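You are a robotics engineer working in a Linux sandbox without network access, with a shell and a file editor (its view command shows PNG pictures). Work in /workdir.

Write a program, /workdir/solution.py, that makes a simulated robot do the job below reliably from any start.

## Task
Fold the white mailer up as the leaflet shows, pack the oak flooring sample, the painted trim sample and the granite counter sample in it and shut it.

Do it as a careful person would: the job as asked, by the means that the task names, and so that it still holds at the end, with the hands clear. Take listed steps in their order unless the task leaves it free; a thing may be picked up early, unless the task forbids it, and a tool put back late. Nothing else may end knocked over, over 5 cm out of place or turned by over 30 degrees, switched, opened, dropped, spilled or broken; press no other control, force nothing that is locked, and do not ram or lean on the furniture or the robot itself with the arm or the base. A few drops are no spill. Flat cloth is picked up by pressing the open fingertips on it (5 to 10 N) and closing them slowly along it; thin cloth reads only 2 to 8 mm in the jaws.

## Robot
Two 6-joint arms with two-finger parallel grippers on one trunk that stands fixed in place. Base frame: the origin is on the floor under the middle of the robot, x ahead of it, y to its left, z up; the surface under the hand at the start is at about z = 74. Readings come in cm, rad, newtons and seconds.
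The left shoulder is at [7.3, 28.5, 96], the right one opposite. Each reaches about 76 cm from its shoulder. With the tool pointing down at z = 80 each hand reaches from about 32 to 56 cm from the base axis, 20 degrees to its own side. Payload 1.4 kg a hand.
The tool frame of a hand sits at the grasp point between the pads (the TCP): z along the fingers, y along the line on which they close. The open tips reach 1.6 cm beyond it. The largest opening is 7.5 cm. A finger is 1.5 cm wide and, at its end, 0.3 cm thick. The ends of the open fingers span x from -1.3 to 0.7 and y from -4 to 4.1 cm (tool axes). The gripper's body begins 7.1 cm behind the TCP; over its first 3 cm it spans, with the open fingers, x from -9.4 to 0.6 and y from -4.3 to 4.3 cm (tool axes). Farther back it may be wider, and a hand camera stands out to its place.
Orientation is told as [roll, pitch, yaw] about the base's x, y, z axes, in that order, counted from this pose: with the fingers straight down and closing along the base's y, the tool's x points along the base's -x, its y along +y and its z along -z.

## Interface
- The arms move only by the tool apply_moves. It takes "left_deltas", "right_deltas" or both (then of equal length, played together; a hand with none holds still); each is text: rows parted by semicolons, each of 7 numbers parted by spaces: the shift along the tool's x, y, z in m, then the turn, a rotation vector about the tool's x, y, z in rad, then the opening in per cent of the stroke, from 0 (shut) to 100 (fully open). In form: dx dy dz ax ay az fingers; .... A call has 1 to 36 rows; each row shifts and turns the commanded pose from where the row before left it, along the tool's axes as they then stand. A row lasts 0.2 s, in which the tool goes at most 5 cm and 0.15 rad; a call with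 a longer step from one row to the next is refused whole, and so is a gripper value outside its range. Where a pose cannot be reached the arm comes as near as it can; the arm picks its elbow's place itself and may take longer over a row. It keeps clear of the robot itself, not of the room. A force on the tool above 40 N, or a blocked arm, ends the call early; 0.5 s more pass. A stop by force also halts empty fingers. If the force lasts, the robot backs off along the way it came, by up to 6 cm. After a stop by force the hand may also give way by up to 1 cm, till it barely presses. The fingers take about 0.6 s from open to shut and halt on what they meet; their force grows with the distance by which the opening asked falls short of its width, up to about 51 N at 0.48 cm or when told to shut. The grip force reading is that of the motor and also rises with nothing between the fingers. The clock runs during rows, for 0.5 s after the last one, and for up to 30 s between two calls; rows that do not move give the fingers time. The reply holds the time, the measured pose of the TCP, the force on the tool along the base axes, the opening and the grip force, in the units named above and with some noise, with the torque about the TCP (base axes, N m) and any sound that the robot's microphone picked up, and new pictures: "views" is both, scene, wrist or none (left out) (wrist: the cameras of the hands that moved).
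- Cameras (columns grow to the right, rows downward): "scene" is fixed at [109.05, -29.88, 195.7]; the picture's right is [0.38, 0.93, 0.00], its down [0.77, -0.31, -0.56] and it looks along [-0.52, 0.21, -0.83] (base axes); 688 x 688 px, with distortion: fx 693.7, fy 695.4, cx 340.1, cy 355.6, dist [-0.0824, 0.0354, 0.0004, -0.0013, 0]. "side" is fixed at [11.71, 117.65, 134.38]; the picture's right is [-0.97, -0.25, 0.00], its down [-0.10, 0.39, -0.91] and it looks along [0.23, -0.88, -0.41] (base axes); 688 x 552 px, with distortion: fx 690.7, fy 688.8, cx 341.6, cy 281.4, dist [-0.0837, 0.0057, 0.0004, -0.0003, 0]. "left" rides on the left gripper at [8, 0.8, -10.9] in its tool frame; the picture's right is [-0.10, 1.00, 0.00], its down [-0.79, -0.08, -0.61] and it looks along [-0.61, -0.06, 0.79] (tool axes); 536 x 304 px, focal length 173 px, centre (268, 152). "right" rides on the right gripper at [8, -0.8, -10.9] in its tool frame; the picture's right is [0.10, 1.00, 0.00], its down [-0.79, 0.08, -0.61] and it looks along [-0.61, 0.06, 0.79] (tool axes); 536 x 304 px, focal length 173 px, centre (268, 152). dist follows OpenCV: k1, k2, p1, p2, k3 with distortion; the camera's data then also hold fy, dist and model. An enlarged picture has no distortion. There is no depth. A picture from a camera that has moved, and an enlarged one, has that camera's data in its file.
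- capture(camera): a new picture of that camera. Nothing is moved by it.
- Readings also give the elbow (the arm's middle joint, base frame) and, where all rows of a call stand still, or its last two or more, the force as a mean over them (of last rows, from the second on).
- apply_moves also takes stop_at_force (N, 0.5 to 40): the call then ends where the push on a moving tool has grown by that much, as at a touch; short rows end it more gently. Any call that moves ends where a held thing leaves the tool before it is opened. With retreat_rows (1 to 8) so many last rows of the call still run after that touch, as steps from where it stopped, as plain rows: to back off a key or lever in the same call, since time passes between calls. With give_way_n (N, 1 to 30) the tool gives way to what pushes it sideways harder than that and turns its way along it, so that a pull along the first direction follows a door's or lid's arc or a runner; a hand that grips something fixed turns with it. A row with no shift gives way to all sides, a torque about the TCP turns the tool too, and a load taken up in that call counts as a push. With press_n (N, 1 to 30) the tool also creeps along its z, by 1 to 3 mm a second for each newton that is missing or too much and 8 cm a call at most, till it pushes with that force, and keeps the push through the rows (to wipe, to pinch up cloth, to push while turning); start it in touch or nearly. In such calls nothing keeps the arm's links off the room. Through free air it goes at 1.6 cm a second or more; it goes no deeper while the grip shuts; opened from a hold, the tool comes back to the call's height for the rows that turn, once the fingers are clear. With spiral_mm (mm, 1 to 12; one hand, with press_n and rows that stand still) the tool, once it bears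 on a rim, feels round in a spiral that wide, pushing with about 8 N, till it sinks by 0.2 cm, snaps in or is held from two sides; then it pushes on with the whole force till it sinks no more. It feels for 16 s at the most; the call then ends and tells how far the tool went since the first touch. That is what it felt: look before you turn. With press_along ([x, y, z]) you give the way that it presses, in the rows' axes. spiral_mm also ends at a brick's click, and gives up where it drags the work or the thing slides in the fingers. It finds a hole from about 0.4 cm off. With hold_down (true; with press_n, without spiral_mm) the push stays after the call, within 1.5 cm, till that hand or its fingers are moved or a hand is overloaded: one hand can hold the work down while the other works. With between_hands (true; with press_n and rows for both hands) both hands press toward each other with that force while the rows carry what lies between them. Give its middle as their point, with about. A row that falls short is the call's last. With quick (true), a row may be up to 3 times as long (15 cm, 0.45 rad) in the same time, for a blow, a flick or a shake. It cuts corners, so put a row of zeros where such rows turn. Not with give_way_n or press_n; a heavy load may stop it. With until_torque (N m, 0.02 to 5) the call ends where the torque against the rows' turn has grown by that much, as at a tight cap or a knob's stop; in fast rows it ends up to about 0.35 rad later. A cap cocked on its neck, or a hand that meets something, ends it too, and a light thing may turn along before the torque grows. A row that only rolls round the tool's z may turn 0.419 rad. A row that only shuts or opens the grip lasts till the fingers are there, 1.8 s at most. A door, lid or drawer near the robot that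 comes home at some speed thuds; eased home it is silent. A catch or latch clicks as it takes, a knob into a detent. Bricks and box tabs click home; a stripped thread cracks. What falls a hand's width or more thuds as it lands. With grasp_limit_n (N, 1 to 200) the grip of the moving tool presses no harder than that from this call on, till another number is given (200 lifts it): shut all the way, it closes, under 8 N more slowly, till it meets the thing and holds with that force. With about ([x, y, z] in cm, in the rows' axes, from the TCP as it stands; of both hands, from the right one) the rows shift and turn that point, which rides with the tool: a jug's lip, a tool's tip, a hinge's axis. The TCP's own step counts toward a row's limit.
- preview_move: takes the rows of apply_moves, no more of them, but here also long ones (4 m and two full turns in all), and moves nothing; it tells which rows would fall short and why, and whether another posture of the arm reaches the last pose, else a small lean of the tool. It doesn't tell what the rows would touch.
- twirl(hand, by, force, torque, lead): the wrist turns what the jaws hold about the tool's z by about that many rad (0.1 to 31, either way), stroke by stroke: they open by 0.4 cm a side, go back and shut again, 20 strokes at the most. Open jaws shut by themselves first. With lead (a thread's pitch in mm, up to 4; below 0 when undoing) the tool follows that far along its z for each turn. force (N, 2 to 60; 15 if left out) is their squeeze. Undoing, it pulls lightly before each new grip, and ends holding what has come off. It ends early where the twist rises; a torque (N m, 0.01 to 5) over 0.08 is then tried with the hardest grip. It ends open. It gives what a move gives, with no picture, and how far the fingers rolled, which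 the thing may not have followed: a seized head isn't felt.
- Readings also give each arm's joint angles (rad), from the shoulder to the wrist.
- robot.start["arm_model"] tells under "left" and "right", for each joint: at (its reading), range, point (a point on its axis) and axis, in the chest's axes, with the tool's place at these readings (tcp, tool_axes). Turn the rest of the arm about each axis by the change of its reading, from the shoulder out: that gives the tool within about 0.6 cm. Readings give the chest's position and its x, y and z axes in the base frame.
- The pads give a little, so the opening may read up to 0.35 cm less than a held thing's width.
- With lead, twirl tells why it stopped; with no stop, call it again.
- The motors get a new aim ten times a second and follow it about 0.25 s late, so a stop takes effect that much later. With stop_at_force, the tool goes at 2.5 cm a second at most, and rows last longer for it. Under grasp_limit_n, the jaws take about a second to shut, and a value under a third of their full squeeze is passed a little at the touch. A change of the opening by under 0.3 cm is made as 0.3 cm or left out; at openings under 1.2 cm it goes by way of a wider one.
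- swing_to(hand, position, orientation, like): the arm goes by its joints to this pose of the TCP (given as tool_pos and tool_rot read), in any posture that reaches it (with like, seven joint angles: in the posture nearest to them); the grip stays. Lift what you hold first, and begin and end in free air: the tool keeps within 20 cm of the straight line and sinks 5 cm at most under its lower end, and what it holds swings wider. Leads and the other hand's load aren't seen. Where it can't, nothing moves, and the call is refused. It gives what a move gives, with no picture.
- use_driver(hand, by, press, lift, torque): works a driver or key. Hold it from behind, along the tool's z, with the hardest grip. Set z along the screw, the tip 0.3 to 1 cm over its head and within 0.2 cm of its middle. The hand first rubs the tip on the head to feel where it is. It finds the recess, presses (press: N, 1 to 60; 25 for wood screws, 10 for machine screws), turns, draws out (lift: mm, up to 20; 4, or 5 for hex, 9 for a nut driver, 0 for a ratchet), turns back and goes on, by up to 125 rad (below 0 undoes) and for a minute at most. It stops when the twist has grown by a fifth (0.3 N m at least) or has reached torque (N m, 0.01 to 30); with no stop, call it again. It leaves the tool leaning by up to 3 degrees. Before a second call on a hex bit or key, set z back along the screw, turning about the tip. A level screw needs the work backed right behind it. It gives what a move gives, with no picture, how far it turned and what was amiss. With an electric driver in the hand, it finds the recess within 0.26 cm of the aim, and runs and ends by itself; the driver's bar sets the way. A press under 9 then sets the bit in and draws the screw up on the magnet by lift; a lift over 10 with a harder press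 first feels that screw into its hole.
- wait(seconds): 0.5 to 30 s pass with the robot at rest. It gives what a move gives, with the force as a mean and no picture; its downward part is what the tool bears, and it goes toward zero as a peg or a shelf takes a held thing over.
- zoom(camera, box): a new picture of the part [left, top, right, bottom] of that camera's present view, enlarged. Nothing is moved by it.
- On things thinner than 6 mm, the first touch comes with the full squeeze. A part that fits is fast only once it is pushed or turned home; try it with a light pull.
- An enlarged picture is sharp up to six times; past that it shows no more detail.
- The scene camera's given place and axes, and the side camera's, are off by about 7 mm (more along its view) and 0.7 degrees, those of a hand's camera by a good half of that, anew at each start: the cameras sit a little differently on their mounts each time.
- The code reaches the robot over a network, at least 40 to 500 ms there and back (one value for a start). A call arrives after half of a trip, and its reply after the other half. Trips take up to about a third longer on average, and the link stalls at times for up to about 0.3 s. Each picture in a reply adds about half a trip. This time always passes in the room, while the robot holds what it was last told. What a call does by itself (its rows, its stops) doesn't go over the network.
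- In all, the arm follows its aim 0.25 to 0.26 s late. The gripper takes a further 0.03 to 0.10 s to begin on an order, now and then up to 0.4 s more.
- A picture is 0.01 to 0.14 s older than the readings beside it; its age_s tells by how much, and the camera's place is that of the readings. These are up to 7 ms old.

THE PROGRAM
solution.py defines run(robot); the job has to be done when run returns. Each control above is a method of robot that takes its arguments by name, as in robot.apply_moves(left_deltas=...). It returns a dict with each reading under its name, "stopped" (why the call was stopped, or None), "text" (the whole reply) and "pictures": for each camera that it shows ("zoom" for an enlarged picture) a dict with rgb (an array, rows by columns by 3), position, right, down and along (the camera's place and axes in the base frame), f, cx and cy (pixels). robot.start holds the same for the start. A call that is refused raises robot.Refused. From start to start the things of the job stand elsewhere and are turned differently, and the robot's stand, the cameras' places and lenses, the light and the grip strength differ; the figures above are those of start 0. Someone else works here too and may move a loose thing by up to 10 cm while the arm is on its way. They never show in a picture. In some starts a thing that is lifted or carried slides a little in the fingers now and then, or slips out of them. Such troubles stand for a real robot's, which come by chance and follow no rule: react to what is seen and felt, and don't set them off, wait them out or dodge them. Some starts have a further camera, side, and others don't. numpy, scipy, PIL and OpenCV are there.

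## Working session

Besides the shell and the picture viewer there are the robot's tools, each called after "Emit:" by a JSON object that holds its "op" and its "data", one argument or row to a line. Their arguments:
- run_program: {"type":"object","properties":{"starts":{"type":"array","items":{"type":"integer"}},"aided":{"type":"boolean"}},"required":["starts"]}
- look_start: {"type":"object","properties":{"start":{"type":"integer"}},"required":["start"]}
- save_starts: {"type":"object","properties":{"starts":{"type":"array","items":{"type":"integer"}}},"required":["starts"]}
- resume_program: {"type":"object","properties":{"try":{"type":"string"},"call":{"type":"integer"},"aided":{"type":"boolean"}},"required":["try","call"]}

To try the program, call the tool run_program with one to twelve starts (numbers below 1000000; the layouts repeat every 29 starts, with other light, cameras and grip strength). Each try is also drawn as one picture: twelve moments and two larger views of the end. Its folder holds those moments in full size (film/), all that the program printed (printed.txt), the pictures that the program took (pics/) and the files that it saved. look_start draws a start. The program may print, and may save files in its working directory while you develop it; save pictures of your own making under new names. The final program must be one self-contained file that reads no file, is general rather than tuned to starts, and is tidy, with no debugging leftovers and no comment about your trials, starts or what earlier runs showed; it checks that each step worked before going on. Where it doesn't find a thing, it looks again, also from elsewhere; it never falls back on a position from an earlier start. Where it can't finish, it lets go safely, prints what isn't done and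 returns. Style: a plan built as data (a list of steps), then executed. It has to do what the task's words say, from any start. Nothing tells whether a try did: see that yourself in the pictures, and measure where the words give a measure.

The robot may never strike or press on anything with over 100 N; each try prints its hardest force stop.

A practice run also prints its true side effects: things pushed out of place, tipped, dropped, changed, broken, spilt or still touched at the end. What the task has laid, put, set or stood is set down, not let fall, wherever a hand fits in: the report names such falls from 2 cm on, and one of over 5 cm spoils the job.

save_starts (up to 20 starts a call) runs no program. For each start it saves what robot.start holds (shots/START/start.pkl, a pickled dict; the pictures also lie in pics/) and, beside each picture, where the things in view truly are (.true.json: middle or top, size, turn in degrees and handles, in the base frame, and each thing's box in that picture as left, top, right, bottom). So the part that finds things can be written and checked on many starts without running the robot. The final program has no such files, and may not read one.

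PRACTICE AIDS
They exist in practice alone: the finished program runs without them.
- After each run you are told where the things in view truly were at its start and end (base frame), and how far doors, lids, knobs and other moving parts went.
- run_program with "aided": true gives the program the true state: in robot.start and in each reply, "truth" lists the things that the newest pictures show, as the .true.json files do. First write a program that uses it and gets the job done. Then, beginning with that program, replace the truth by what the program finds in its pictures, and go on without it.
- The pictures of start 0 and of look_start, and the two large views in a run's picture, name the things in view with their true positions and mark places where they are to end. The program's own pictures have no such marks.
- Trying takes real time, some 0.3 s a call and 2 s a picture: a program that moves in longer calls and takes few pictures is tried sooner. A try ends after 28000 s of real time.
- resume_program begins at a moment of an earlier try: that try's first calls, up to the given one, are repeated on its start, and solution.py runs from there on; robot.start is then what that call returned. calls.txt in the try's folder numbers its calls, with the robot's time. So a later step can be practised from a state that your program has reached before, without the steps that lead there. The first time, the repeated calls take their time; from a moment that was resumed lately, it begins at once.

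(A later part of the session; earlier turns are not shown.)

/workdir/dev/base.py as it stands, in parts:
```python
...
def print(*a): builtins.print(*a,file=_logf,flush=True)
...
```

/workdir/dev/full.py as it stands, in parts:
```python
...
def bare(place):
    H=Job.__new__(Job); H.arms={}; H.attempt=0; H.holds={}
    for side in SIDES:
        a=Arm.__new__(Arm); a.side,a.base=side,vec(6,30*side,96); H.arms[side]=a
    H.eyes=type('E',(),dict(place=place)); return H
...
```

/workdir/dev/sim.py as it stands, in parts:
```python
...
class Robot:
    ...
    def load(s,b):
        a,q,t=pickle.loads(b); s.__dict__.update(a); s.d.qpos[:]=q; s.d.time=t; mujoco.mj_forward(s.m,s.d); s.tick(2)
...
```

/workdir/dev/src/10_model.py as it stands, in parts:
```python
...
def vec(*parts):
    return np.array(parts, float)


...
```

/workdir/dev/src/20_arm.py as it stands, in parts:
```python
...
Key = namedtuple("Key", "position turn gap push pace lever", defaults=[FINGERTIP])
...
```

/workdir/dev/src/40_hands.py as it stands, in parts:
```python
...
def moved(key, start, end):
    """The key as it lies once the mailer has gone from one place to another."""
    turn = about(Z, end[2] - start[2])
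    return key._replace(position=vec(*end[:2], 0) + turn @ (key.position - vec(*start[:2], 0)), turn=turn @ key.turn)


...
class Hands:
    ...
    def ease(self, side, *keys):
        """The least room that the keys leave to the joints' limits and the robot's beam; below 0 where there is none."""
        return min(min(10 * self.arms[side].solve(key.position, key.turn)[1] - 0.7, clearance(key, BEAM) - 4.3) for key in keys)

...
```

```bash
cd /workdir/dev; cat src/40_hands*; cat keys.py; cat full.py
```

```text
# ---------------------------------------------------------------- moves in the mailer's frame

def tool(heading=0, lean=0, bank=0):
    """A turn of the left tool: about the vertical, then fingers forward, then fingers toward its right."""
    return about(Z, heading) @ about(Y, -lean) @ about(X, -bank) @ DOWN


def moved(key, start, end):
    """The key as it lies once the mailer has gone from one place to another."""
    turn = about(Z, end[2] - start[2])
    return key._replace(position=vec(*end[:2], 0) + turn @ (key.position - vec(*start[:2], 0)), turn=turn @ key.turn)


def apart(place, other):
    return np.linalg.norm((place - other) * (1, 1, 0.25))


BEAM = corners(13, np.arange(-38, 39, 1.5), (85, 88.5, 92))
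HAND_BOXES = np.array([((-2.5, -1, -0.4), (0.6, 1, 1.6)), ((-5, -1.5, -2.5), (0.6, 1.5, -0.4)),
                       ((-9.4, -2.1, -5.6), (0.6, 2.1, -3.5)), ((-9.4, -4.3, -7.8), (0.6, 4.3, -5.6)),
                       ((-8, -3.2, -27), (-1.2, 3.2, -7.8)), ((-2, -1.8, -13), (9.8, 1.8, -10.6))])


def clearance(key, points):
    """How near the hand at a key comes to any of the points."""
    local = ((points - key.position) @ key.turn)[:, None]
    low, high = (HAND_BOXES[:, end] + way * key.gap / 2 * np.outer(np.arange(6) < 3, Y) for end, way in ((0, -1), (1, 1)))
    return np.linalg.norm(np.maximum(0, np.maximum(low - local, local - high)), axis=2).min(initial=99)


BASE = np.zeros(3)
LOOKOUTS = (((35, 36, 25), 0, 10), ((30, 14, 24), 0, 0), ((26, 42, 24), 30, 0), ((22, 47, 22), 55, 0), ((36, 22, 26), 0, 22))
LETTING_GO = {"front wall": (3, (0, 3, 6)), "back ear": (3, (-1, 0, 6)), "side": (3, (-2, 0, 8)),
              "lid": (3, (0, 11, 3)), "wing": (5, (0, 11, 2))}


class Hands:
    """The moves that the steps are made of."""

    def __init__(self, robot):
        self.rig = Rig(robot)
        self.arms, self.eyes = self.rig.arms, Eyes(self.rig)
        self.holds, self.attempt = {}, 0

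    def frame(self, side, place=None):
        """The matrix and origin that take the mailer's frame, mirrored for the right side, to the base."""
        x, y, heading = self.eyes.place if place is None else place
        return about(Z, heading) @ np.diag([1, side, 1]), vec(x, y, TABLE)

    def key(self, side, at, turn, gap=0, finger=0, push=(0, 0, 0), pace=3, place=None):
        """The key with the fingertips' middle (or the pad of finger +1 or -1) at a point."""
        axes, origin = self.frame(side, place)
        position = origin + axes @ (vec(*at) - turn @ (FINGERTIP + finger * gap / 2 * Y))
        return Key(position, axes @ turn @ np.diag([1, side, 1]), gap, axes @ vec(*push), pace)

    def tip(self, side, finger=0):
        """Where the fingertips have got to."""
        arm, (axes, origin) = self.arms[side], self.frame(side)
        position, turn = arm.pose()
        return axes.T @ (position + turn @ (FINGERTIP + side * finger * arm.gap / 2 * Y) - origin)

    def ease(self, side, *keys):
        """The least room that the keys leave to the joints' limits and the robot's beam; below 0 where there is none."""
        return min(min(10 * self.arms[side].solve(key.position, key.turn)[1] - 0.7, clearance(key, BEAM) - 4.3) for key in keys)

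    def expect(self, side, **creases):
        for name, (angle, spread) in creases.items():
            self.eyes.expect(sided(side, name.replace("_", " ")), angle, spread)

    def look(self, side=None, **creases):
        """Looks, with the creases just worked at about (angle, spread). A mailer that is held can't have gone astray."""
        self.expect(side, **creases)
        require(self.eyes.look() or self.holds, "the mailer is not to be seen")

    def move(self, side, *keys, **options):
        self.rig.move({side: keys}, **options)

    def route(self, side, key, height):
        """Keys that go up to the height, swing over and come down to the key."""
        arm = self.arms[side]
        start, end = (k._replace(position=vec(*k.position[:2], max(k.position[2], TABLE + height + 1.6)),
                                 push=np.zeros(3), pace=4) for k in (arm.key, key))
        return [arm.key._replace(push=np.zeros(3))] * 2 * bool(arm.key.push.any()) + [start] + arm.swing(start, end) + [key]

    def travel(self, keys, height=9):
        """Brings the hands to keys in free air."""
        self.release(*keys)
        paths = {side: self.route(side, key, height) for side, key in keys.items()}
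        if len(paths) == 2:
            shifts = [key.position[1] - self.arms[side].key.position[1] for side, key in keys.items()]
            behind = RIGHT if sum(shifts) > 0 else LEFT
            paths[behind] = [self.arms[behind].key] * int(min(6, abs(sum(shifts)) / 4)) + paths[behind]
        self.rig.move(paths)
        for side in keys:
            self.rig.settle(side)

    def reach(self, keys, height=9):
        """Travels to keys by the mailer and looks; follows it if it has been moved meanwhile."""
        before = self.eyes.place
        self.travel(keys, height)
        self.look()
        if apart(before, self.eyes.place) > 2:
            self.travel({side: moved(key, before, self.eyes.place) for side, key in keys.items()}, height)
            self.look()

    def rest_key(self, side):
        x, y, _ = self.eyes.place
        return self.key(side, (-11, 37, 16), tool(-10, 10), FULL_GAP, place=(max(x, 38), y, 0))

    def rest(self, height):
        self.travel({side: self.rest_key(side) for side in SIDES}, height)

    def survey(self, *names):
        """Looks over the table from one place after another for the mailer and these samples; gives those not found."""
        self.eyes.tables = []
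        for number, (at, heading, lean) in enumerate(LOOKOUTS):
            self.travel({side: self.key(side, at, tool(heading, lean), FULL_GAP, place=BASE) for side in SIDES})
            missing = [] if self.eyes.survey() else ["mailer"]
            if number:
                missing += [name for name in names if not self.eyes.find(name, self.eyes.tables, vec(20, 0), 72)]
                if not missing:
                    break
        return missing

    def locate(self, *names):
        missing = self.survey(*names)
        require(not missing, "no sight of the " + " and the ".join(missing))

    def let_go(self, side, gap, away):
        """Eases off where the hand stands, opens it and takes it away."""
        arm = self.arms[side]
        key = Key(*arm.pose(), arm.key.gap, np.zeros(3), 3, arm.key.lever)
        self.move(side, key, key._replace(gap=gap), key._replace(gap=gap), key._replace(gap=gap, position=key.position + away))

    def release(self, *sides):
        for side in sides:
            if side in self.holds:
                gap, away = LETTING_GO[self.holds.pop(side)]
                self.let_go(side, gap, self.frame(side)[0] @ away)

    def holding(self, side, part):
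        return self.holds.get(side) == part and self.arms[side].gap > 0.12

    def note_hold(self, side, part, least, most):
        require(least < self.arms[side].gap < most, "the %s is not in the jaws" % part)
        self.holds[side] = part

    def carry(self, sides, place):
        """Takes the mailer to a place with the hands that grip it."""
        start = self.eyes.place
        self.rig.move({side: [moved(self.arms[side].key, start, on)._replace(push=-3 * Z, pace=1.2)
                              for on in np.linspace(start, place, 5)[1:]] for side in sides})
        self.eyes.expect_at(place)
        self.look()

    def press_keys(self, side, at, turn, force):
        """The keys above a point of the flat card, on it and pressing on it."""
        return (self.key(side, (*at, 2.5), turn), self.key(side, (*at, CARD), turn, pace=0.8),
                self.key(side, (*at, CARD), turn, push=-force * Z))

    def arrive(self, side, key, height=9, hold=((4, 6), tool(-10, 5, 15), 20)):
        """Brings one hand to a key in free air, and the other down on the blank's floor unless it is there already."""
        other, (above, _, pressing) = self.arms[-side].key, self.press_keys(-side, *hold)
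        if other.push.any() and np.linalg.norm(other.position - pressing.position) < 1.2:
            self.reach({side: key}, height)
        else:
            before = self.eyes.place
            self.reach({side: key, -side: above}, height)
            require(apart(before, self.eyes.place) < 2.5, "the blank has been moved")
            self.move(-side, *self.press_keys(-side, *hold)[1:])

    def lift_edge(self, side, hinge, width, end):
        """Presses a pad against a side flap's edge and swings it up to an angle, while the other hand holds the blank.

        A short first stroke leaves the edge a little off the table, where the pad gets a sure purchase on it.
        """
        def key(at, **more):
            return self.key(side, at, turn, 5.5, 1, **more)

        def preload():
            return [key(edge, push=-share * press * Y - 3.5 * Z, pace=0.8) for share in (0, 0.5, 1)]

        def swung(angle, load=1):
            ray, onward = vec(0, cos(angle), sin(angle)), vec(0, -sin(angle), cos(angle))
            push = np.interp(angle, (0, 10), (-1, 1.5)) * onward - np.interp(angle, (20, 60), (press, 3)) * ray
            return key(edge - width * Y + np.interp(angle, (70, 105), (width, width - 1)) * ray, push=load * push, pace=5)

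        edge, press, turn = vec(*hinge, 0) + width * Y, 7.5, tool(0, 0, (11, 8, 14, 11, 6, 17)[self.attempt % 6])
        self.arrive(side, key(edge + 1.4 * Y + 2.6 * Z))
        self.move(side, key(edge + 1.4 * Y - 0.2 * Z, pace=1.4), key(edge + 1.4 * Y, push=-3 * Z), *preload())
        edge = self.tip(side, 1) - max(0, (self.tip(side, 1) - edge)[1] - 0.3) * Y
        self.move(side, *map(swung, (0, 5, 10, 16, 22)), swung(22, 0), key(edge + Y + Z), key(edge + Y),
                  key(edge + Y, push=-3 * Z), *preload(), *map(swung, (0, 7, 16, *range(32, end - 6, 14), *[end] * 4)),
                  swung(end, 0), key(edge - width * Y + vec(0, 1.5, 14), pace=2))

    def crease(self, side, hinge, flat, normal, radius, turn, start, end, dwell, force, overlap=0):
        """Keys that push a flap round its hinge with the shut fingers, keep it there and let it come back.

        While the flap is too low for the tips to get under it, its edge lies `overlap` up the fingers.
        """
        def key(angle, push, pace=1.4):
            ray, onward = cos(angle) * flat + sin(angle) * normal, cos(angle) * normal - sin(angle) * flat
            at = hinge + radius * ray - 0.6 * onward
            if overlap and turn[:, 2] @ onward < 0:
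                at = at + overlap * (ray + turn[:, 2])
            return self.key(side, at, turn, push=push * onward, pace=pace)

        keys = [key(angle, force) for angle in np.linspace(start, end, 2 + int((end - start) / 20))]
        return keys + keys[-1:] * round(dwell / 0.2) + [key(end - 20, 0), key(end - 40, 0)]


"""records every key in the box frame on the stand-in"""
import sys,os,pickle; sys.path.insert(0,'/workdir/dev'); import sim, numpy as np, lay
s=int(sys.argv[1]); d='/tmp/keys%d'%s; os.makedirs(d,exist_ok=True); os.chdir(d); os.system('rm -f %s/*'%d)
p,S=lay.layout(s); r=sim.Robot(box=p,samples={n:q for n,(q,_) in S.items()},edge=lay.EDGE[s],crease=1.3,pics=True,err=1.,seed=s); r.every=0
g={'__name__':'sol'}; exec(open('/workdir/solution.py').read(),g)
K=[]; mv=g['Rig'].move
def move(self,paths,*a,**k):
    f=sys._getframe(1); names=[]; job=None
    while f:
        if isinstance(f.f_locals.get('self'),g['Hands']): names.append(f.f_code.co_name); job=f.f_locals['self']
        f=f.f_back
    for side,keys in paths.items():
        keys=list(keys)
        K.append((names,side,job.eyes.place,[tuple(x) for x in (keys[-1:] if names[0]=='travel' else keys)]))
    return mv(self,paths,*a,**k)
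g['Rig'].move=move
g['run'](r); pickle.dump(K,open('/workdir/dev/keys.pkl','wb'))
os.system('grep -E "^==|TROUBLE" log.txt | cut -c1-150')
import glob
exec(''.join(open(p).read() for p in sorted(glob.glob('/workdir/dev/src/*.py'))))
np.set_printoptions(suppress=True, precision=1, linewidth=250)
def bare(place):
    H=Job.__new__(Job); H.arms={}; H.attempt=0; H.holds={}
    for side in SIDES:
        a=Arm.__new__(Arm); a.side,a.base=side,vec(6,30*side,96); H.arms[side]=a
    H.eyes=type('E',(),dict(place=place)); return H
def cloud(place,A):
    R,T=panel_frames(place,[A[c] for c in CREASES])
    return np.vstack([np.vstack(np.linspace(P.outline,np.roll(P.outline,1,0),12))@R[i].T+T[i] for i,P in enumerate(PANELS.values())])
```

```bash
cd /workdir/dev; cat src/50_steps*
```

```text
# ---------------------------------------------------------------- the steps

HANDLE = 56


class Job(Tidier):
    """Each step goes on from the state that it finds, and ends by checking its result."""

    def __init__(self, robot):
        super().__init__(robot)
        self.locked = set()

    def lay_out_blank(self, slack=2.5):
        """Has the flat blank at the place for the folding, with room round it."""
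        if self.attempt > 1:
            self.locate(*SAMPLES)
            self.make_room()
        for go in range(7):
            if apart(self.eyes.place, self.work) < (1 + go / 8 if go else slack):
                return
            self.slide_blank()
        raise Trouble("the blank does not follow the fingers")

    def slide_blank(self):
        """Drags the blank by a fingertip on each side."""
        def path(side, at, turn):
            return [self.key(side, (*at, CARD), turn, push=-8 * Z, pace=2, place=place) for place in places]

        def stance(side):
            stances = [((along, 13), tool(heading, lean)) for along in (0, 4, -4) for heading, lean in ((-65, 10), (-90, 10), (-40, 25))]
            return max(stances, key=lambda choice: min(1, self.ease(side, *path(side, *choice)[::len(places) - 1])))

        count = 3 + int(apart(self.eyes.place, self.work) / 1.2)
        places = way(self.eyes.place, self.work, count)
        stances = {side: stance(side) for side in SIDES}
        self.reach({side: self.press_keys(side, *stances[side], 8)[0] for side in SIDES})
        places, paths = way(self.eyes.place, self.work, count), {}
        for side in SIDES:
            keys = path(side, *stances[side])
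            pulled = [key._replace(push=key.push + 6.5 * unit(key.position - last.position + 1e-6)) for last, key in zip(keys, keys[1:])]
            eased = keys[-1]._replace(push=np.zeros(3))
            paths[side] = [*self.press_keys(side, *stances[side], 8)[1:], *pulled, pulled[-1], eased, eased,
                           eased._replace(position=eased.position + 5 * Z)]
        self.rig.move(paths)
        self.eyes.expect_at(0.25 * places[0] + 0.75 * self.work)
        self.look()

    def fold_back_ear(self, side):
        """Lifts a back ear and lays it over, so that it comes to rest upright."""
        self.lay_out_blank()
        if self.eyes.angle("back ear", side) < 26:
            self.lift_edge(side, (8.4 - 0.5 * (self.attempt % 3), 9), 4.85, 90)
            self.look(side, back_ear=(35, 22))
            require(self.eyes.angle("back ear", side) > 26, "the ear stays down")
        turn, hinge = tool(0, 12, 25), vec(8.4, 9, 0.15)
        self.arrive(side, self.key(side, hinge + (0, 6, 6), turn), 7)
        self.move(side, self.key(side, hinge + (0, 6, 1), turn, pace=2),
                  *self.crease(side, hinge, Y, Z, 3.6, turn, 30, 172, 1.6, 2, 1.2), self.key(side, hinge + (0, 0, 8), turn))
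        self.look(side, back_ear=(78, 22))
        require(self.eyes.angle("back ear", side) > 72, "the ear springs back")

    def lift_inner_wall(self, side):
        if self.eyes.inner_rise(side) < 25:
            self.lay_out_blank()
            self.lift_edge(side, (0, 16.9), 6.9, 102)
            self.look(side, wall_top=(18, 8), inner_wall=(23, 20))
            require(self.eyes.inner_rise(side) > 25, "the inner wall stays down")

    def flap_key(self, side, angle, along, gap, pitch=0, slide=0, **more):
        """The key with the jaws on an inner wall that stands at an angle, with the floor tipped about its front crease."""
        tip, hinge = about(Y, -pitch), vec(-5.4, 0, 0.15)
        at = vec(2, 16.9 + along * cos(angle), 0.4 + along * sin(angle))
        return self.key(side, hinge + tip @ (at - hinge) + slide * X, tip @ tool(0, 0, 90 - angle), gap, **more)

    def take_inner_wall(self, side):
        def by_edge(beyond, **more):
            return self.key(side, edge - beyond * turn[:, 2], turn, 4.5, **more)

        rise, turn = max(self.eyes.inner_rise(side), 33), tool(0, 0, 90 - HANDLE)
        edge = vec(2, 16.9 + 6.9 * cos(rise), 0.3 + 6.9 * sin(rise))
        self.arrive(side, by_edge(3), 11)
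        self.move(side, by_edge(-1.6, pace=1.6), self.flap_key(side, HANDLE, 3.2, 4.5, pace=1),
                  *[self.flap_key(side, HANDLE, 2.4, 0)] * 3, self.flap_key(side, HANDLE, 2.4, 0, push=-2 * Z), grasp_limit_n=60)
        require(self.arms[side].gap > 0.12, "the inner wall is not in the jaws")

    def crease_front_wall(self):
        """Tips the floor forward by a side flap, so that the table bends the front wall."""
        side = SIDES[self.attempt % 4 < 2]
        self.lift_inner_wall(side)
        self.lay_out_blank()
        self.take_inner_wall(side)
        self.travel({-side: self.rest_key(-side)})
        most = 49.4 - self.eyes.place[0]
        keys = [self.flap_key(side, HANDLE, 2.4, 0, pitch, min(most, 3 * sin(2 * pitch) + 33 * (1 - cos(pitch))), push=-3 * Z, pace=1.8)
                for pitch in np.linspace(0, 72, 13)]
        ending = [self.flap_key(side, 42, along, gap, 0, 0.7) for along, gap in ((2.4, 0), (2.4, 3), (2.4, 3), (9.5, 3))]
        self.move(side, *keys, *keys[-1:] * 7, *keys[::-1], *ending)
        self.eyes.expect_at(self.eyes.place + (0.7, 0, 0))
        self.look(side, front_wall=(27, 14), wall_top=(12, 8), inner_wall=(28, 13))
        require(self.eyes.angle("front wall") > 20, "the front wall stays down")

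    def wall_key(self, side, height, gap, **more):
        """The key with the jaws over the front wall's top edge, which leans out a little to let the inner walls pass."""
        return self.key(side, (-5.5, 5.3, height), about(Y, -1) @ tool(-90, 41), gap, **more)

    def stand_front_wall(self):
        """Bends the front wall well past upright with the near finger's pad, so that it stays standing."""
        def key(angle, shift=(0, 0, 0), force=3, pace=1.4):
            ray, onward = vec(-cos(angle), 0, sin(angle)), vec(sin(angle), 0, cos(angle))
            at = vec(-5.4, 5, 0.15) + (7.06 * ray - 2 * Z if angle < 90 else 5.06 * ray) - 0.15 * onward + shift
            return self.key(LEFT, at, tool(-90, 30), np.interp(angle, (45, 110), (7, 3.2)), -1,
                            push=force * (onward - np.interp(angle, (40, 70), (1, 0)) * ray), pace=pace)

        if self.eyes.angle("front wall") < 20:
            self.crease_front_wall()
        self.lay_out_blank()
        start = max(self.eyes.angle("front wall"), 27)
        self.arrive(LEFT, key(start, (-1.3, 0, 6), 0, 3), 10, ((4.2, 4), tool(-10, 5, 24), 21))
        self.move(LEFT, key(start, (-1.3, 0, 0), 0, 2), key(start, force=0), *map(key, np.linspace(start, 145, 8)), *[key(145)] * 3)
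        on_ears = self.tip(LEFT, -1)[2]
        for force in range(14, 32, 2):
            self.move(LEFT, *[key(145)._replace(push=force * self.frame(LEFT)[0] @ vec(0.3, 0, -0.95))] * 3)
            if on_ears - self.tip(LEFT, -1)[2] > 1.1:
                break
        self.rig.wait(4)
        self.move(LEFT, key(145), key(145), key(130, force=0), key(100, force=0), self.wall_key(LEFT, 5.4, 5, pace=1.5))
        for side in SIDES:
            self.expect(side, front_ear=(-32, 18))
        self.look(front_wall=(88, 20))
        require(self.eyes.angle("front wall") > 86 - 3 * self.attempt, "the front wall springs back")

    def hold_front_wall(self, side):
        if self.holding(side, "front wall"):
            return
        if np.linalg.norm(self.arms[side].key.position - self.wall_key(side, 5.4, 5).position) > 1.5:
            self.reach({side: self.wall_key(side, 10, 5)})
        self.move(side, self.wall_key(side, 5.4, 5, pace=2), *[self.wall_key(side, 5.4, 0)] * 2,
                  self.wall_key(side, 5.4, 0, push=-7 * Z), grasp_limit_n=40)
        self.note_hold(side, "front wall", 0.12, 0.6)
        self.expect(side, front_wall=(89, 3))

    def fold_front_ear(self, side):
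        self.hold_front_wall(-side)
        turn, hinge = tool(-90, 46, 8), vec(-5.7, 9, 4.2)
        start = min(-42, self.eyes.angle("front ear", side))
        behind = hinge + about(Z, -start) @ vec(-2.3, 3.4, 0)
        self.reach({side: self.key(side, behind + 6 * Z, turn)})
        self.move(side, self.key(side, behind, turn, pace=2),
                  *self.crease(side, hinge, Y, X, 3.4, turn, start, 160, 2.0, 1.5), self.key(side, hinge + (3, 3, 6), turn))
        self.look(side, front_ear=(80, 25))
        require(self.eyes.angle("front ear", side) > 72, "the ear springs back")

    def take_back_ear(self, side):
        def key(gap, back=0, **more):
            wall, turn = self.eyes.angle("back wall"), tool(0, 5)
            at = vec(5.4, 9, 0.15) + about(Y, -wall) @ vec(4.2, 0, 2.3)
            return self.key(side, at - back * turn[:, 2], turn, gap, **more)

        self.reach({side: key(4, 5)})
        self.move(side, key(4, 4), key(4, pace=1.5), key(0), key(0), grasp_limit_n=60)
        self.note_hold(side, "back ear", 0.12, 0.6)

    def swing_back_wall(self, side, goal):
        """Turns the back wall to an angle by the ear in the jaws."""
        def key(angle):
            turn = about(-axes[:, 1] * side, angle - wall)
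            return Key(hinge + turn @ (held.position - hinge), turn @ held.turn, 0, -(3 + angle / 20) * Z, 1)

        wall, held, (axes, origin) = self.eyes.angle("back wall"), self.arms[side].key, self.frame(side)
        hinge = origin + axes @ vec(5.4, 0, 0.15)
        self.move(side, *map(key, np.linspace(wall, goal, 2 + int(abs(goal - wall) / 7))))
        self.look(back_wall=(goal, 5))

    def raise_back_wall(self):
        """Takes the back wall up hand over hand by its ears, and leaves the right hand holding it.

        It is held a little short of upright, which keeps the lid's wing out of the rising side's way.
        """
        if not self.holding(RIGHT, "back ear"):
            if not self.holding(LEFT, "back ear"):
                self.hold_front_wall(RIGHT)
                self.take_back_ear(LEFT)
                self.swing_back_wall(LEFT, 48)
            self.take_back_ear(RIGHT)
            self.carry(SIDES, self.bench + 1.5 * X)
        if LEFT in self.holds:
            self.release(LEFT)
            self.move(LEFT, self.scoop_key(LEFT, 24, 12, 10, 48, pace=4))
        if abs(self.eyes.angle("back wall") - 86.5) > 3:
            self.swing_back_wall(RIGHT, 86)
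        require(self.holding(RIGHT, "back ear") and abs(self.eyes.angle("back wall") - 86.5) < 4, "the back wall is not up")

    def true_front_wall(self):
        """Sets a front wall that leans in upright again; an inner wall would land on its edge."""
        if self.eyes.angle("outer wall", LEFT) > 18:
            self.reach({LEFT: self.ridge_key(LEFT, 16, FULL_GAP)}, 18)
            self.move(LEFT, *(self.key(LEFT, (1.5, y, z), tool(0, 42), FULL_GAP, pace=2)
                              for y, z in ((9, 10), (16, 9), (22, 6), (28, 4), (28, 11))))
            self.look(LEFT, outer_wall=(10, 15))
        self.hold_front_wall(LEFT)
        self.release(LEFT)

    def scoop_key(self, side, y, z, lean, bank, gap=0, pace=1.2, **more):
        """The key with the inner finger's tip at a point of the side's cross-section."""
        return self.key(side, (0.8, y, z), about(X, -bank) @ tool(0, lean), gap, -1, pace=pace, **more)

    def raise_side(self, side):
        """Lifts the outer wall by the foot of the inner one, gets under it and pushes it upright."""
        def by_foot(angle):
            ray = vec(0, cos(angle), sin(angle))
            return self.scoop_key(side, *(vec(0, 9.33, 0.15) + 8.1 * ray)[1:], 10, 48, push=-3 * ray)

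        if self.eyes.angle("outer wall", side) < 18:
            edge = 16.9 + 6.9 * cos(max(25, self.eyes.inner_rise(side)))
            self.reach({side: self.scoop_key(side, edge + 2.5, 3.5, 10, 48)}, 10)
            self.move(side, self.scoop_key(side, edge + 1, 0.9, 10, 48), self.scoop_key(side, 18.6, 0.8, 10, 48),
                      *map(by_foot, (5, 15, 25, 35, 45, 55, 65, 65)),
                      self.scoop_key(side, 17.5, 5.5, 10, 48), self.scoop_key(side, 18, 1.3, 10, 50))
            self.look(side, outer_wall=(22, 13))
            require(self.eyes.angle("outer wall", side) > 12, "the side wall stays down")
        else:
            self.reach({side: self.scoop_key(side, 22, 3.5, 10, 48)}, 18)
            self.move(side, self.scoop_key(side, 18, 1.3, 10, 50))
        before = self.eyes.place
        self.move(side, *(self.scoop_key(side, *point) for point in (
            (15.2, 1, 10, 52), (14.7, 3.7, 16, 56), (13.6, 6.8, 24, 64, 3), (11.8, 10, 34, 64, 6.4),
            (8.8, 10.9, 42, 58, 7), (6, 10, 42, 50, 6.4))))
        self.look(side, outer_wall=(78, 25), wall_top=(self.eyes.angle("wall top", side) + 5, 8),
                  inner_wall=(self.eyes.angle("inner wall", side) + 15, 15))
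        require(self.eyes.angle("outer wall", side) > 55 and apart(before, self.eyes.place) < 3, "the side wall has not come up")

    def ridge_key(self, side, z, gap, force=0, **more):
        """The key with the jaws astride a rolled side and the palm toward its ridge."""
        return self.key(side, (1.5, 9, z), tool(0, 42), gap, push=-force * Z, **more)._replace(lever=vec(0.6, 0, -5.6))

    def seat_side(self, side):
        """Squeezes the inner wall over its slots and presses the ridge down in a light grip, till both tabs click home."""
        def press(gap, force, rows=1):
            return [self.ridge_key(side, 2.2, gap, force, pace=1)] * rows

        def home():
            return self.rig.clicks >= 2 * (len(self.locked) + 1)

        self.expect(side, outer_wall=(70, 20), wall_top=(45, 15), inner_wall=(85, 20))
        self.move(side, self.ridge_key(side, 3.2, 3, pace=1), *press(2.6, 4), grasp_limit_n=60)
        hardest = next((force for force in (27, 25, 23, 21) if self.rig.allows(side, *press(0, force + 1))), 19)
        for force, grip in ((4, 5), (12, 3), (0, 8), (18, 2), (8, 5), (15, 10)):
            self.move(side, *press(0, force, 7), grasp_limit_n=60)
            self.move(side, *press(0, force, 2), *press(0, hardest, 7), grasp_limit_n=grip)
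            if not home():
                self.move(side, *press(1.4, hardest, 4))
            if home():
                break
            self.move(side, *press(2.4, 19, 5), *press(2.4, 8), grasp_limit_n=60)
        require(home(), "the tabs do not click home")
        self.locked.add(side)
        self.move(side, *press(2, hardest, 4), *press(2, 12), *press(0, 12, 4), grasp_limit_n=25)
        self.note_hold(side, "side", 0.5, 1.5)

    def hold_side(self, side):
        if not self.holding(side, "side"):
            self.reach({side: self.ridge_key(side, 9, 3)}, 11)
            self.move(side, self.ridge_key(side, 3.5, 3, pace=1.5), *[self.ridge_key(side, 3.5, 0)] * 3,
                      self.ridge_key(side, 3.5, 0, 6), grasp_limit_n=25)
            self.note_hold(side, "side", 0.5, 1.5)

    def lock_side(self, side):
        """Rolls a side over both ears and locks it, while the other hand holds the mailer."""
        if side in self.locked:
            return
        if -side in self.locked:
            self.hold_side(-side)
        else:
            self.raise_back_wall()
            if self.eyes.angle("front wall") > 92 - 1.5 * self.attempt:
                self.true_front_wall()
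        if apart(self.eyes.place, self.bench) > 4:
            self.carry((-side,), self.bench + X)
        self.raise_side(side)
        if not self.locked:
            self.swing_back_wall(RIGHT, self.eyes.angle("back wall") + 3.7)
        self.move(side, *(self.scoop_key(side, y, z, 42, bank, gap) for y, z, bank, gap in (
            (4.8, 8.3, 34, 5.8), (4.4, 6.3, 16, 5.4), (5.2, 4.6, 5, 4.4))))
        self.expect(side, outer_wall=(70, 20), wall_top=(45, 15), inner_wall=(25, 20))
        require(self.tip(side, -1)[2] < 6.8, "the inner wall does not go down between the walls")
        self.look(side, outer_wall=(90, 5), wall_top=(27, 10), inner_wall=(100, 10))
        self.seat_side(side)
        self.look(side, outer_wall=(90, 2), wall_top=(87, 2), inner_wall=(93, 2), front_ear=(90, 2), back_ear=(90, 2))

    def place_box(self, slack=3):
        """Has the open box standing free, where both hands reach it."""
        if apart(self.eyes.place, self.bench) > slack:
            if not self.holds:
                self.hold_side(self.side_of(self.eyes.place))
            self.carry(list(self.holds), self.bench)
        if self.holds:
            self.release(*SIDES)
            self.look()
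        require(min(self.eyes.angle("outer wall", side) for side in SIDES) > 75, "a side has come open")

    def lies_in_box(self, name):
        """Whether a sample that has left the jaws over the box is nowhere on the table."""
        return name in self.survey(name) or (np.abs(seen_from(self.eyes.place, self.eyes.samples[name])) < (6, 9)).all()

    def lay_in(self, name):
        grip = self.hover(name, PACKING_LEANS)
        if grip is None:
            self.shift(name, self.needed_room())
            raise Trouble("the %s lies awkwardly" % name)
        require(apart(self.eyes.place, self.bench) < 4, "the box has been moved")
        beside = grip._replace(place=vec(*placed((-1, 20 * grip.side), self.eyes.place), self.eyes.place[2]))
        self.grasp(name, grip)
        self.convey(name, grip.side, *self.skim(grip, beside))
        self.rig.settle(grip.side)
        self.look()
        require(apart(self.eyes.place, self.bench) < 4, "the box has been moved")
        above, inside = (grip._replace(place=self.eyes.place, bank=bank) for bank in (16, 8))
        beside, gap = beside._replace(bank=16), SAMPLES[name].width + 0.5
        self.convey(name, grip.side, self.grip_key(beside, 9, 0))
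        self.over_box = True
        self.convey(name, grip.side, self.grip_key(above, 9, 0), self.grip_key(above, 5, 0, pace=1.8))
        self.set_down(name, inside, CARD + THICKNESS * (len(SAMPLES) - len(self.eyes.samples)), gap)
        self.move(grip.side, self.grip_key(inside, 4.5, gap, pace=2), self.grip_key(above, 6.5, gap, pace=2),
                  self.grip_key(above, 9, gap), self.grip_key(beside, 9, gap))

    def pack(self, name):
        """Lays a sample in the box, on top of those that are there."""
        self.place_box()
        if not (self.over_box and self.lies_in_box(name)):
            self.over_box = False
            self.lay_in(name)
        self.over_box = False
        del self.eyes.samples[name]

    def on_lid(self, tilt, bend, beyond, y):
        """A point on the tuck, or for `beyond` below 0 on the lid, with the lid tilted forward from upright."""
        angle = tilt + bend * (beyond > 0)
        hinge = vec(5.4, y, 7.2)
        return hinge + 10.39 * vec(-sin(tilt), 0, cos(tilt)) + beyond * vec(-sin(angle), 0, cos(angle))

    def lid_tilt(self):
        return self.eyes.angle("back wall") + self.eyes.angle("lid") - 90

    def hold_lid(self, side):
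        """Clamps the lid's edge together with the flat wing beside it."""
        def clamp(tilt, y, gap, **more):
            return self.key(side, self.on_lid(tilt, 0, -6.3, y), about(Y, -tilt) @ tool(-89, 73), gap, **more)

        self.reach({side: clamp(self.lid_tilt(), 16, 5), -side: self.wing_key(-side, -15, 10, 1)}, 14)
        tilt = self.lid_tilt()
        self.move(side, clamp(tilt, 7.2, 5, pace=2), *[clamp(tilt, 7.2, 0)] * 3, clamp(0, 7.2, 0, push=-5 * Z), grasp_limit_n=200)
        self.note_hold(side, "lid", 0.12, 0.6)
        self.look(lid=(0, 4))

    def wing_key(self, side, angle, radius, gap, **more):
        """The key with the jaws' front finger at an angle round a wing's hinge."""
        turn, height = tool(np.interp(angle, (60, 140), (-78, -89)), 70), np.interp(angle, (100, 150), (12.2, 11.4))
        return self.key(side, (5.4 - radius * sin(angle), 8.2 + radius * cos(angle), height), turn, gap, -1, **more)

    def watch_key(self, side):
        """The key from which a hand's camera sees the standing lid's flaps."""
        return self.key(side, (-1, 17, 21), tool(-75, 62), 6)

    def sweep(self, side, key, goals, force):
        """Pushes a flap of the lid from angle to angle, harder while the finger lags; a hand that holds the lid pushes back."""
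        def braced(key):
            return held._replace(push=-key.push * (1, 1, 0.5), lever=held.turn.T @ (key.position - held.position))

        held, least, most, stage = self.arms[-side].key, 0.75 * force, 1.7 * force, 0
        for _ in range(len(goals) + 4):
            keys = [key(angle, force) for angle in (goals[stage] - 10, goals[stage])]
            self.rig.move({side: keys, **({-side: list(map(braced, keys))} if -side in self.holds else {})})
            lag = (keys[-1].position - self.arms[side].pose()[0]) @ unit(keys[-1].push)
            force, stage = np.clip(force + 1.3 * lag, least, most), stage + (lag < 1)
            if stage == len(goals):
                break
        return {-side: [held]}

    def pinch_wing(self, side):
        """Sweeps a wing forward with one finger and squeezes it against the lid."""
        def key(angle, force):
            radius, gap = np.interp(angle, (60, 130), (4.3, 3.5)), np.interp(angle, (10, 35, 60, 85, 110, 130), (0, 2, 5, 6, 6, 5))
            return self.wing_key(side, angle, radius, gap, push=force * vec(-cos(angle), -sin(angle), 0), pace=1.2)

        if self.holding(side, "wing"):
            return
        start = self.wing_key(side, -15, 10, 1)
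        if np.linalg.norm(self.arms[side].key.position - start.position) > 3:
            self.reach({side: start}, 14)
        behind = np.clip(self.eyes.angle("wing", side), -20, 0)
        self.move(side, self.wing_key(side, behind - 15, 8, 1), key(behind - 20, 0), key(5, 0))
        eased = self.sweep(side, key, (35, 65, 95, 125), 2.5)
        self.rig.move({side: [self.wing_key(side, 160, 3, 2.4, pace=1), *[self.wing_key(side, 174, 3, 0)] * 6], **eased}, grasp_limit_n=40)
        self.note_hold(side, "wing", 0.4, 1.5)
        self.expect(side, wing=(172, 3), lid=(0, 4))

    def fold_tuck(self):
        """Sweeps the tuck forward and down with one finger and squeezes it against the lid, which the right hand holds."""
        def key(bend, radius, force=0, gap=None, aside=0, pace=1.4):
            turn = tool(np.interp(bend, (70, 130), (-80, -89)), 70)
            gap = np.interp(bend, (20, 80), (2, 6.6)) if gap is None else gap
            at = self.eyes.point("lid", 22.85, aside + np.interp(bend, (100, 150), (3.6, 5.2))) + radius * vec(-sin(bend), 0, cos(bend))
            return self.key(LEFT, at, turn, gap, -1, push=force * vec(-cos(bend), 0, -sin(bend)), pace=pace)

        if not self.holding(RIGHT, "wing"):
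            self.place_box(6)
            if self.eyes.angle("wing", LEFT) < 45:
                self.hold_lid(LEFT)
            self.pinch_wing(RIGHT)
        self.release(LEFT)
        self.carry((RIGHT,), self.bench)
        start = self.lid_tilt() + self.eyes.angle("tuck")
        behind, gap = min(0, start) - 25, 2.4 - 0.5 * self.attempt
        self.reach({LEFT: key(behind, 5.2, aside=9, pace=3)}, 20)
        self.move(LEFT, key(behind, 5.2, pace=2), *(key(bend, np.interp(bend, (0, 90), (5.2, 3.5))) for bend in np.linspace(-5, start - 8, 3)))
        eased = self.sweep(LEFT, lambda bend, force: key(bend, np.interp(bend, (20, 90), (4.9, 3.5)), force),
                           [bend for bend in (25, 50, 75, 100, 125) if bend > min(start + 12, 110)], 6)
        self.rig.move({LEFT: [key(145, 3.4, 3, 3.4, pace=0.8), key(165, 3, 1, gap, pace=0.8), *[key(174, 2.8, 0, gap)] * 20], **eased},
                      grasp_limit_n=30)
        self.move(LEFT, key(150, 3.4, 0, 3.5), key(120, 4.4, 0, 6), key(80, 5, 0, 6), key(80, 5, 0, 6, 11, 3), self.watch_key(LEFT))
        self.look(tuck=(60, 25))
        require(self.eyes.angle("tuck") > 68 - 2 * self.attempt, "the tuck springs back")

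    def fold_wings(self):
        for side in (RIGHT, LEFT):
            self.pinch_wing(side)
        self.rig.wait(3)
        self.holds.clear()
        self.rig.move({side: [self.wing_key(side, 130, 3.4, 5, pace=1.5), self.wing_key(side, 90, 4, 6), self.wing_key(side, 30, 9, 6),
                              self.watch_key(side)] for side in SIDES})
        for side in SIDES:
            self.expect(side, wing=(100, 13))
        self.look()
        require(min(self.eyes.angle("wing", side) for side in SIDES) > 65, "a wing springs back")
        self.square_wings()

    def square_wings(self):
        """Draws the over-bent wings back by their free edges; the creases' friction leaves them where they are put."""
        def key(side, angle, back=0, pace=1):
            turn, edge = tool(-20, 70), vec(5.4 - 6.05 * sin(angle), 8.2 + 6.05 * cos(angle), 12.8)
            return self.key(side, edge - 0.75 * Y + (1.7 - back) * turn[:, 2], turn, pace=pace)

        aside = {side: self.key(side, (-3.5, 12, 15), tool(-45, 68)) for side in SIDES}
        self.rig.move({side: [aside[side], key(side, 114, 4.3, 2)] for side in SIDES})
        self.look()
        for goal in 3 * self.attempt + vec(94, 91, 88, 85):
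            bent = [side for side in SIDES if self.eyes.angle("wing", side) > 96]
            if bent:
                self.rig.move({side: [key(side, 114), *[key(side, goal, pace=0.6)] * 3, key(side, 114), key(side, 114, 4.3, 2)]
                               for side in bent})
                for side in bent:
                    self.expect(side, wing=(96, 5))
                self.look()
        self.rig.move({side: [aside[side], self.watch_key(side)] for side in SIDES})
        require(min(self.eyes.angle("wing", side) for side in SIDES) > 87, "a wing stands out too far")

    def lid_key(self, tilt, roll, lean, gap=FULL_GAP, **more):
        """The key with the back finger on the lid's outside."""
        turn = tool(-78, lean) @ about(Z, roll)
        return self.key(LEFT, self.on_lid(tilt, 0, -3.3, 5.3) + 0.15 * Z - 0.55 * turn[:, 0], turn, gap, 1, **more)

    def lower_lid(self):
        """Brings the lid down with one finger on its back, while the other steers the tuck in behind the front wall."""
        def straddle(tilt, bend, down=3.3, y=5.3, slack=0, **more):
            ends = self.on_lid(tilt, bend, -3.3, y), self.on_lid(tilt, bend, down, y)
            fingers, span = tool(-78, 70)[:, 2], ends[0] - ends[1]
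            span = span - Y * (span @ fingers) / fingers[1]
            turn = np.column_stack([cross(unit(span), fingers), unit(span), fingers])
            gap = min(FULL_GAP, np.linalg.norm(span) + 0.35 + slack)
            return self.key(LEFT, sum(ends) / 2 - (0.55 + slack / 2) * turn[:, 0], turn, gap, **more)

        beside = {LEFT: straddle(self.lid_tilt(), self.eyes.angle("tuck"), y=13, slack=2), RIGHT: self.wing_key(RIGHT, 30, 14, 6)}
        self.reach(beside, 9)
        tilt, bend = self.lid_tilt(), self.eyes.angle("tuck")
        self.move(LEFT, straddle(tilt, bend, slack=2, pace=2), straddle(tilt, bend))
        path = [(max(goal, tilt + goal / 8), *rest) for goal, *rest in (
            (12, 100), (24, 110), (36, 116), (46, 120, 3.2), (56, 122, 3), (64, 122, 2.7))]
        force, stages = 4.5 - max(0, tilt) / 15, [path[:2], path[2:4], path[4:]]
        for _ in range(6):
            keys = [straddle(*point, pace=1, push=force * vec(-0.25, 0, -1)) for point in stages[0]]
            self.move(LEFT, *keys)
            lag = self.arms[LEFT].pose()[0][2] - keys[-1].position[2]
            self.expect(LEFT, lid=(stages[0][-1][0], 7), tuck=(stages[0][-1][1], 10))
            self.eyes.look()
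            force = np.clip(force + 1.5 * lag, min(force, 2), 10)
            stages = stages[1:] if lag < 0.7 else [stages[0][-1:]] + stages[1:]
            if not stages:
                break
        down = dict(pace=0.8, push=-force * Z)
        self.move(LEFT, straddle(71, 114, 2.2, **down), self.lid_key(76, 10, 66, 5.5, **down),
                  self.lid_key(83, -5, 58, **down), self.lid_key(90, -10, 45, **down))

    def shut_lid(self):
        """Presses the lid home and lets it go slowly: only the tuck's friction holds it, and a jerk would throw it up."""
        if self.lid_tilt() < 62:
            self.lower_lid()
        else:
            self.reach({LEFT: self.lid_key(50, -10, 45)}, 14)
            self.move(LEFT, self.lid_key(90, -10, 45, pace=1))
        self.move(LEFT, *(self.lid_key(90, -10, 45, push=-force * Z) for force in (*[12] * 15, *np.linspace(12, 0, 18))),
                  self.lid_key(76, -10, 45, pace=0.08), self.key(LEFT, (-3, 8, 14), tool(-78, 45), FULL_GAP, pace=1.5))
        self.expect(LEFT, lid=(75, 22), tuck=(75, 22))
        self.rest(14)
        self.look()
        require(self.lid_tilt() > 82 and self.eyes.angle("tuck") > 72, "the lid springs up")

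    def back_off(self, give_up=False):
        """Takes the hands that hold nothing, or both, away from the work, and sees how things stand."""
        self.put_back()
        if give_up:
            self.release(*SIDES)
        for side, arm in self.arms.items():
            if not self.holding(side, self.holds.get(side, "nothing")):
                self.holds.pop(side, None)
                if arm.key.position[2] < TABLE + 22:
                    back, free = 4 * Z - 5 * arm.key.turn[:, 2], arm.key._replace(push=np.zeros(3))
                    ways = (away for away in (back, back * (0, 1, 1) + 2 * X, back / 2)
                            if self.rig.allows(side, free._replace(position=arm.pose()[0] + away)))
                    self.let_go(side, min(FULL_GAP, arm.gap + (0.8 if arm.gap > 4 else 2.5)), next(ways, np.zeros(3)))
        if not (give_up or self.eyes.look() or self.holds):
            self.locate()
```

```bash
cd /workdir/dev; cat > f19.py <<'E'
from full import *
import pickle, collections
K=pickle.load(open('keys.pkl','rb'))
G=collections.OrderedDict()
for names,side,place,keys in K:
    top=names[-1]
    if top in('choose_places','make_room','pack','lay_out_blank'): continue
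    if 'slide_blank' in names or 'rest' in names: continue
    G.setdefault((top,side),[]).extend((Key(*k),place,names) for k in keys)
places=[(38,0,0),(40,-10,0),(42,-14,0),(42,-18,0),(42,-14,-15),(42,-18,-15),(40,-18,-25),(38,-20,-30),(36,-24,-47),(34,-18,-30),(33,-20,-47),(36,-14,-20)]
print(' '*26,*['%12s'%(','.join(map(str,p))) for p in places])
for (top,side),L in G.items():
    row=[]
    for p in places:
        H=bare(vec(*p))
        ref=L[0][1]
        es=[H.ease(side,moved(k,ref,vec(*p))) for k,pl,n in L[::max(1,len(L)//60)]]
        row.append('%6.1f/%3d%% '%(min(es),100*np.mean(np.array(es)<-0.7)))
    print('%-22s %2d'%(top,side),*row)
E
python3 f19.py
```

```text
                                 38,0,0     40,-10,0     42,-14,0     42,-18,0   42,-14,-15   42,-18,-15   40,-18,-25   38,-20,-30   36,-24,-47   34,-18,-30   33,-20,-47   36,-14,-20
fold_back_ear           1    1.6/  0%    -4.0/ 14%    -7.6/ 60%    -9.8/ 83%   -11.8/100%   -14.1/100%   -15.3/100%   -16.4/100%   -21.8/100%   -12.2/100%   -17.0/100%    -8.5/ 60% 
fold_back_ear          -1    1.5/  0%     1.5/  0%     0.4/  0%     0.3/  0%     2.6/  0%     2.4/  0%     3.9/  0%     4.5/  0%    -0.5/  0%     2.1/  0%    -3.4/  7%     4.5/  0% 
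lift_inner_wall         1    4.4/  0%     3.6/  0%     2.4/  0%     0.9/  0%    -2.2/ 18%    -4.1/ 31%    -6.0/100%    -7.3/100%   -14.1/100%    -3.1/ 28%    -9.4/100%     0.8/  0% 
lift_inner_wall        -1    4.4/  0%     3.8/  0%     3.1/  0%     2.8/  0%     4.5/  0%     4.2/  0%     2.4/  0%    -1.3/ 18%    -4.3/ 81%    -4.3/ 81%    -4.3/ 96%     0.3/  0% 
stand_front_wall       -1    0.4/  0%     1.4/  0%    -1.1/  2%    -4.5/  2%     0.5/  0%     2.2/  0%    -3.0/ 23%    -3.6/ 27%   -14.7/ 91%    -6.2/ 87%   -18.3/ 93%    -4.3/ 27% 
stand_front_wall        1    4.5/  0%     5.3/  0%     5.6/  0%     3.2/  0%     2.3/  0%    -0.1/  0%    -1.1/ 70%    -2.2/ 74%    -8.1/ 91%     2.0/  0%    -3.1/ 78%     5.1/  0% 
fold_front_ear          1    5.7/  0%     7.0/  0%     7.2/  0%     7.5/  0%     4.0/  0%     3.1/  0%    -0.2/  0%    -1.9/ 17%   -10.6/100%     1.8/  0%    -6.0/ 71%     4.7/  0% 
fold_front_ear         -1    5.6/  0%     1.7/  0%     0.2/  0%    -1.2/ 28%     4.0/  0%     2.1/  0%     2.7/  0%    -0.8/  3%    -4.3/ 46%    -4.2/ 18%    -4.3/100%     0.6/  0% 
raise_back_wall         1    3.4/  0%    -3.2/ 27%    -7.1/ 36%    -9.5/ 40%   -10.5/ 40%   -13.0/ 40%   -13.7/ 45%   -14.7/ 50%   -19.5/ 54%   -10.6/ 36%   -14.6/ 50%    -7.1/ 31% 
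raise_back_wall        -1    4.1/  0%     4.7/  0%     3.8/  0%     2.0/  0%     5.1/  0%     5.2/  0%     3.6/  0%     1.9/  0%    -3.9/ 20%    -1.8/ 20%    -4.3/ 20%     2.5/  0% 
lock_side               1    2.1/  0%     2.7/  0%     3.6/  0%     4.0/  0%     5.6/  0%     5.5/  0%    -0.2/  0%    -2.4/ 10%   -14.0/ 32%     2.0/  0%    -9.9/ 30%     4.6/  0% 
lock_side              -1    2.5/  0%     3.2/  0%     3.1/  0%     1.9/  0%     0.6/  0%     1.7/  0%    -4.3/  3%    -4.3/ 34%   -25.2/ 34%    -7.2/ 41%   -17.9/ 90%    -4.3/ 25% 
place_box               1    3.3/  0%     5.2/  0%     7.2/  0%     7.2/  0%    10.2/  0%     9.1/  0%     9.9/  0%     9.2/  0%     5.2/  0%     6.2/  0%    10.2/  0%     5.5/  0% 
place_box              -1    1.5/  0%     3.5/  0%     4.6/  0%     4.1/  0%     3.9/  0%     3.9/  0%     1.7/  0%    -0.2/  0%    -0.7/ 12%    -4.0/ 62%    -3.5/100%    -2.3/ 12% 
fold_tuck               1    0.9/  0%     2.3/  0%     2.8/  0%     3.5/  0%     0.7/  0%    -0.3/  0%    -6.0/ 80%    -8.3/ 87%   -20.2/100%    -3.9/ 38%   -15.8/100%     1.7/  0% 
fold_tuck              -1    2.6/  0%     0.9/  0%    -0.9/  2%    -3.1/100%     2.4/  0%     1.0/  0%     2.4/  0%     1.7/  0%    -0.7/  0%     0.0/  0%    -4.3/ 97%     2.3/  0% 
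fold_wings              1    0.4/  0%     1.1/  0%     2.0/  0%     2.0/  0%     3.0/  0%     2.5/  0%    -1.5/ 15%    -3.8/ 23%   -16.6/ 47%     0.6/  0%   -12.5/ 47%     1.6/  0% 
fold_wings             -1    0.7/  0%     0.4/  0%    -1.2/ 24%    -3.1/ 31%     0.4/  0%    -0.2/  0%    -1.7/  4%    -4.1/ 46%    -4.6/ 65%    -4.3/ 65%    -4.3/ 78%    -4.0/ 46% 
shut_lid                1    2.4/  0%     4.7/  0%     5.3/  0%     6.0/  0%     3.4/  0%     3.4/  0%    -0.9/  2%    -3.0/  4%   -15.1/ 10%     1.4/  0%   -11.0/  8%     3.2/  0% 
shut_lid               -1    2.4/  0%    -2.4/100%    -3.6/100%    -4.8/100%    -0.5/  0%    -2.5/100%    -1.6/100%    -3.1/100%    -4.9/100%    -4.9/100%    -6.9/100%    -2.7/100% 
back_off                1    1.7/  0%     1.9/  0%     2.0/  0%     2.0/  0%     1.4/  0%     1.3/  0%     0.1/  0%    -0.8/ 25%    -8.6/100%     0.7/  0%    -4.9/100%     1.7/  0% 
back_off               -1    1.8/  0%     1.6/  0%     1.3/  0%     0.9/  0%     1.6/  0%     1.6/  0%     0.3/  0%    -0.6/  0%    -0.8/ 25%    -1.0/ 75%    -1.8/ 25%    -2.4/ 75% 
```

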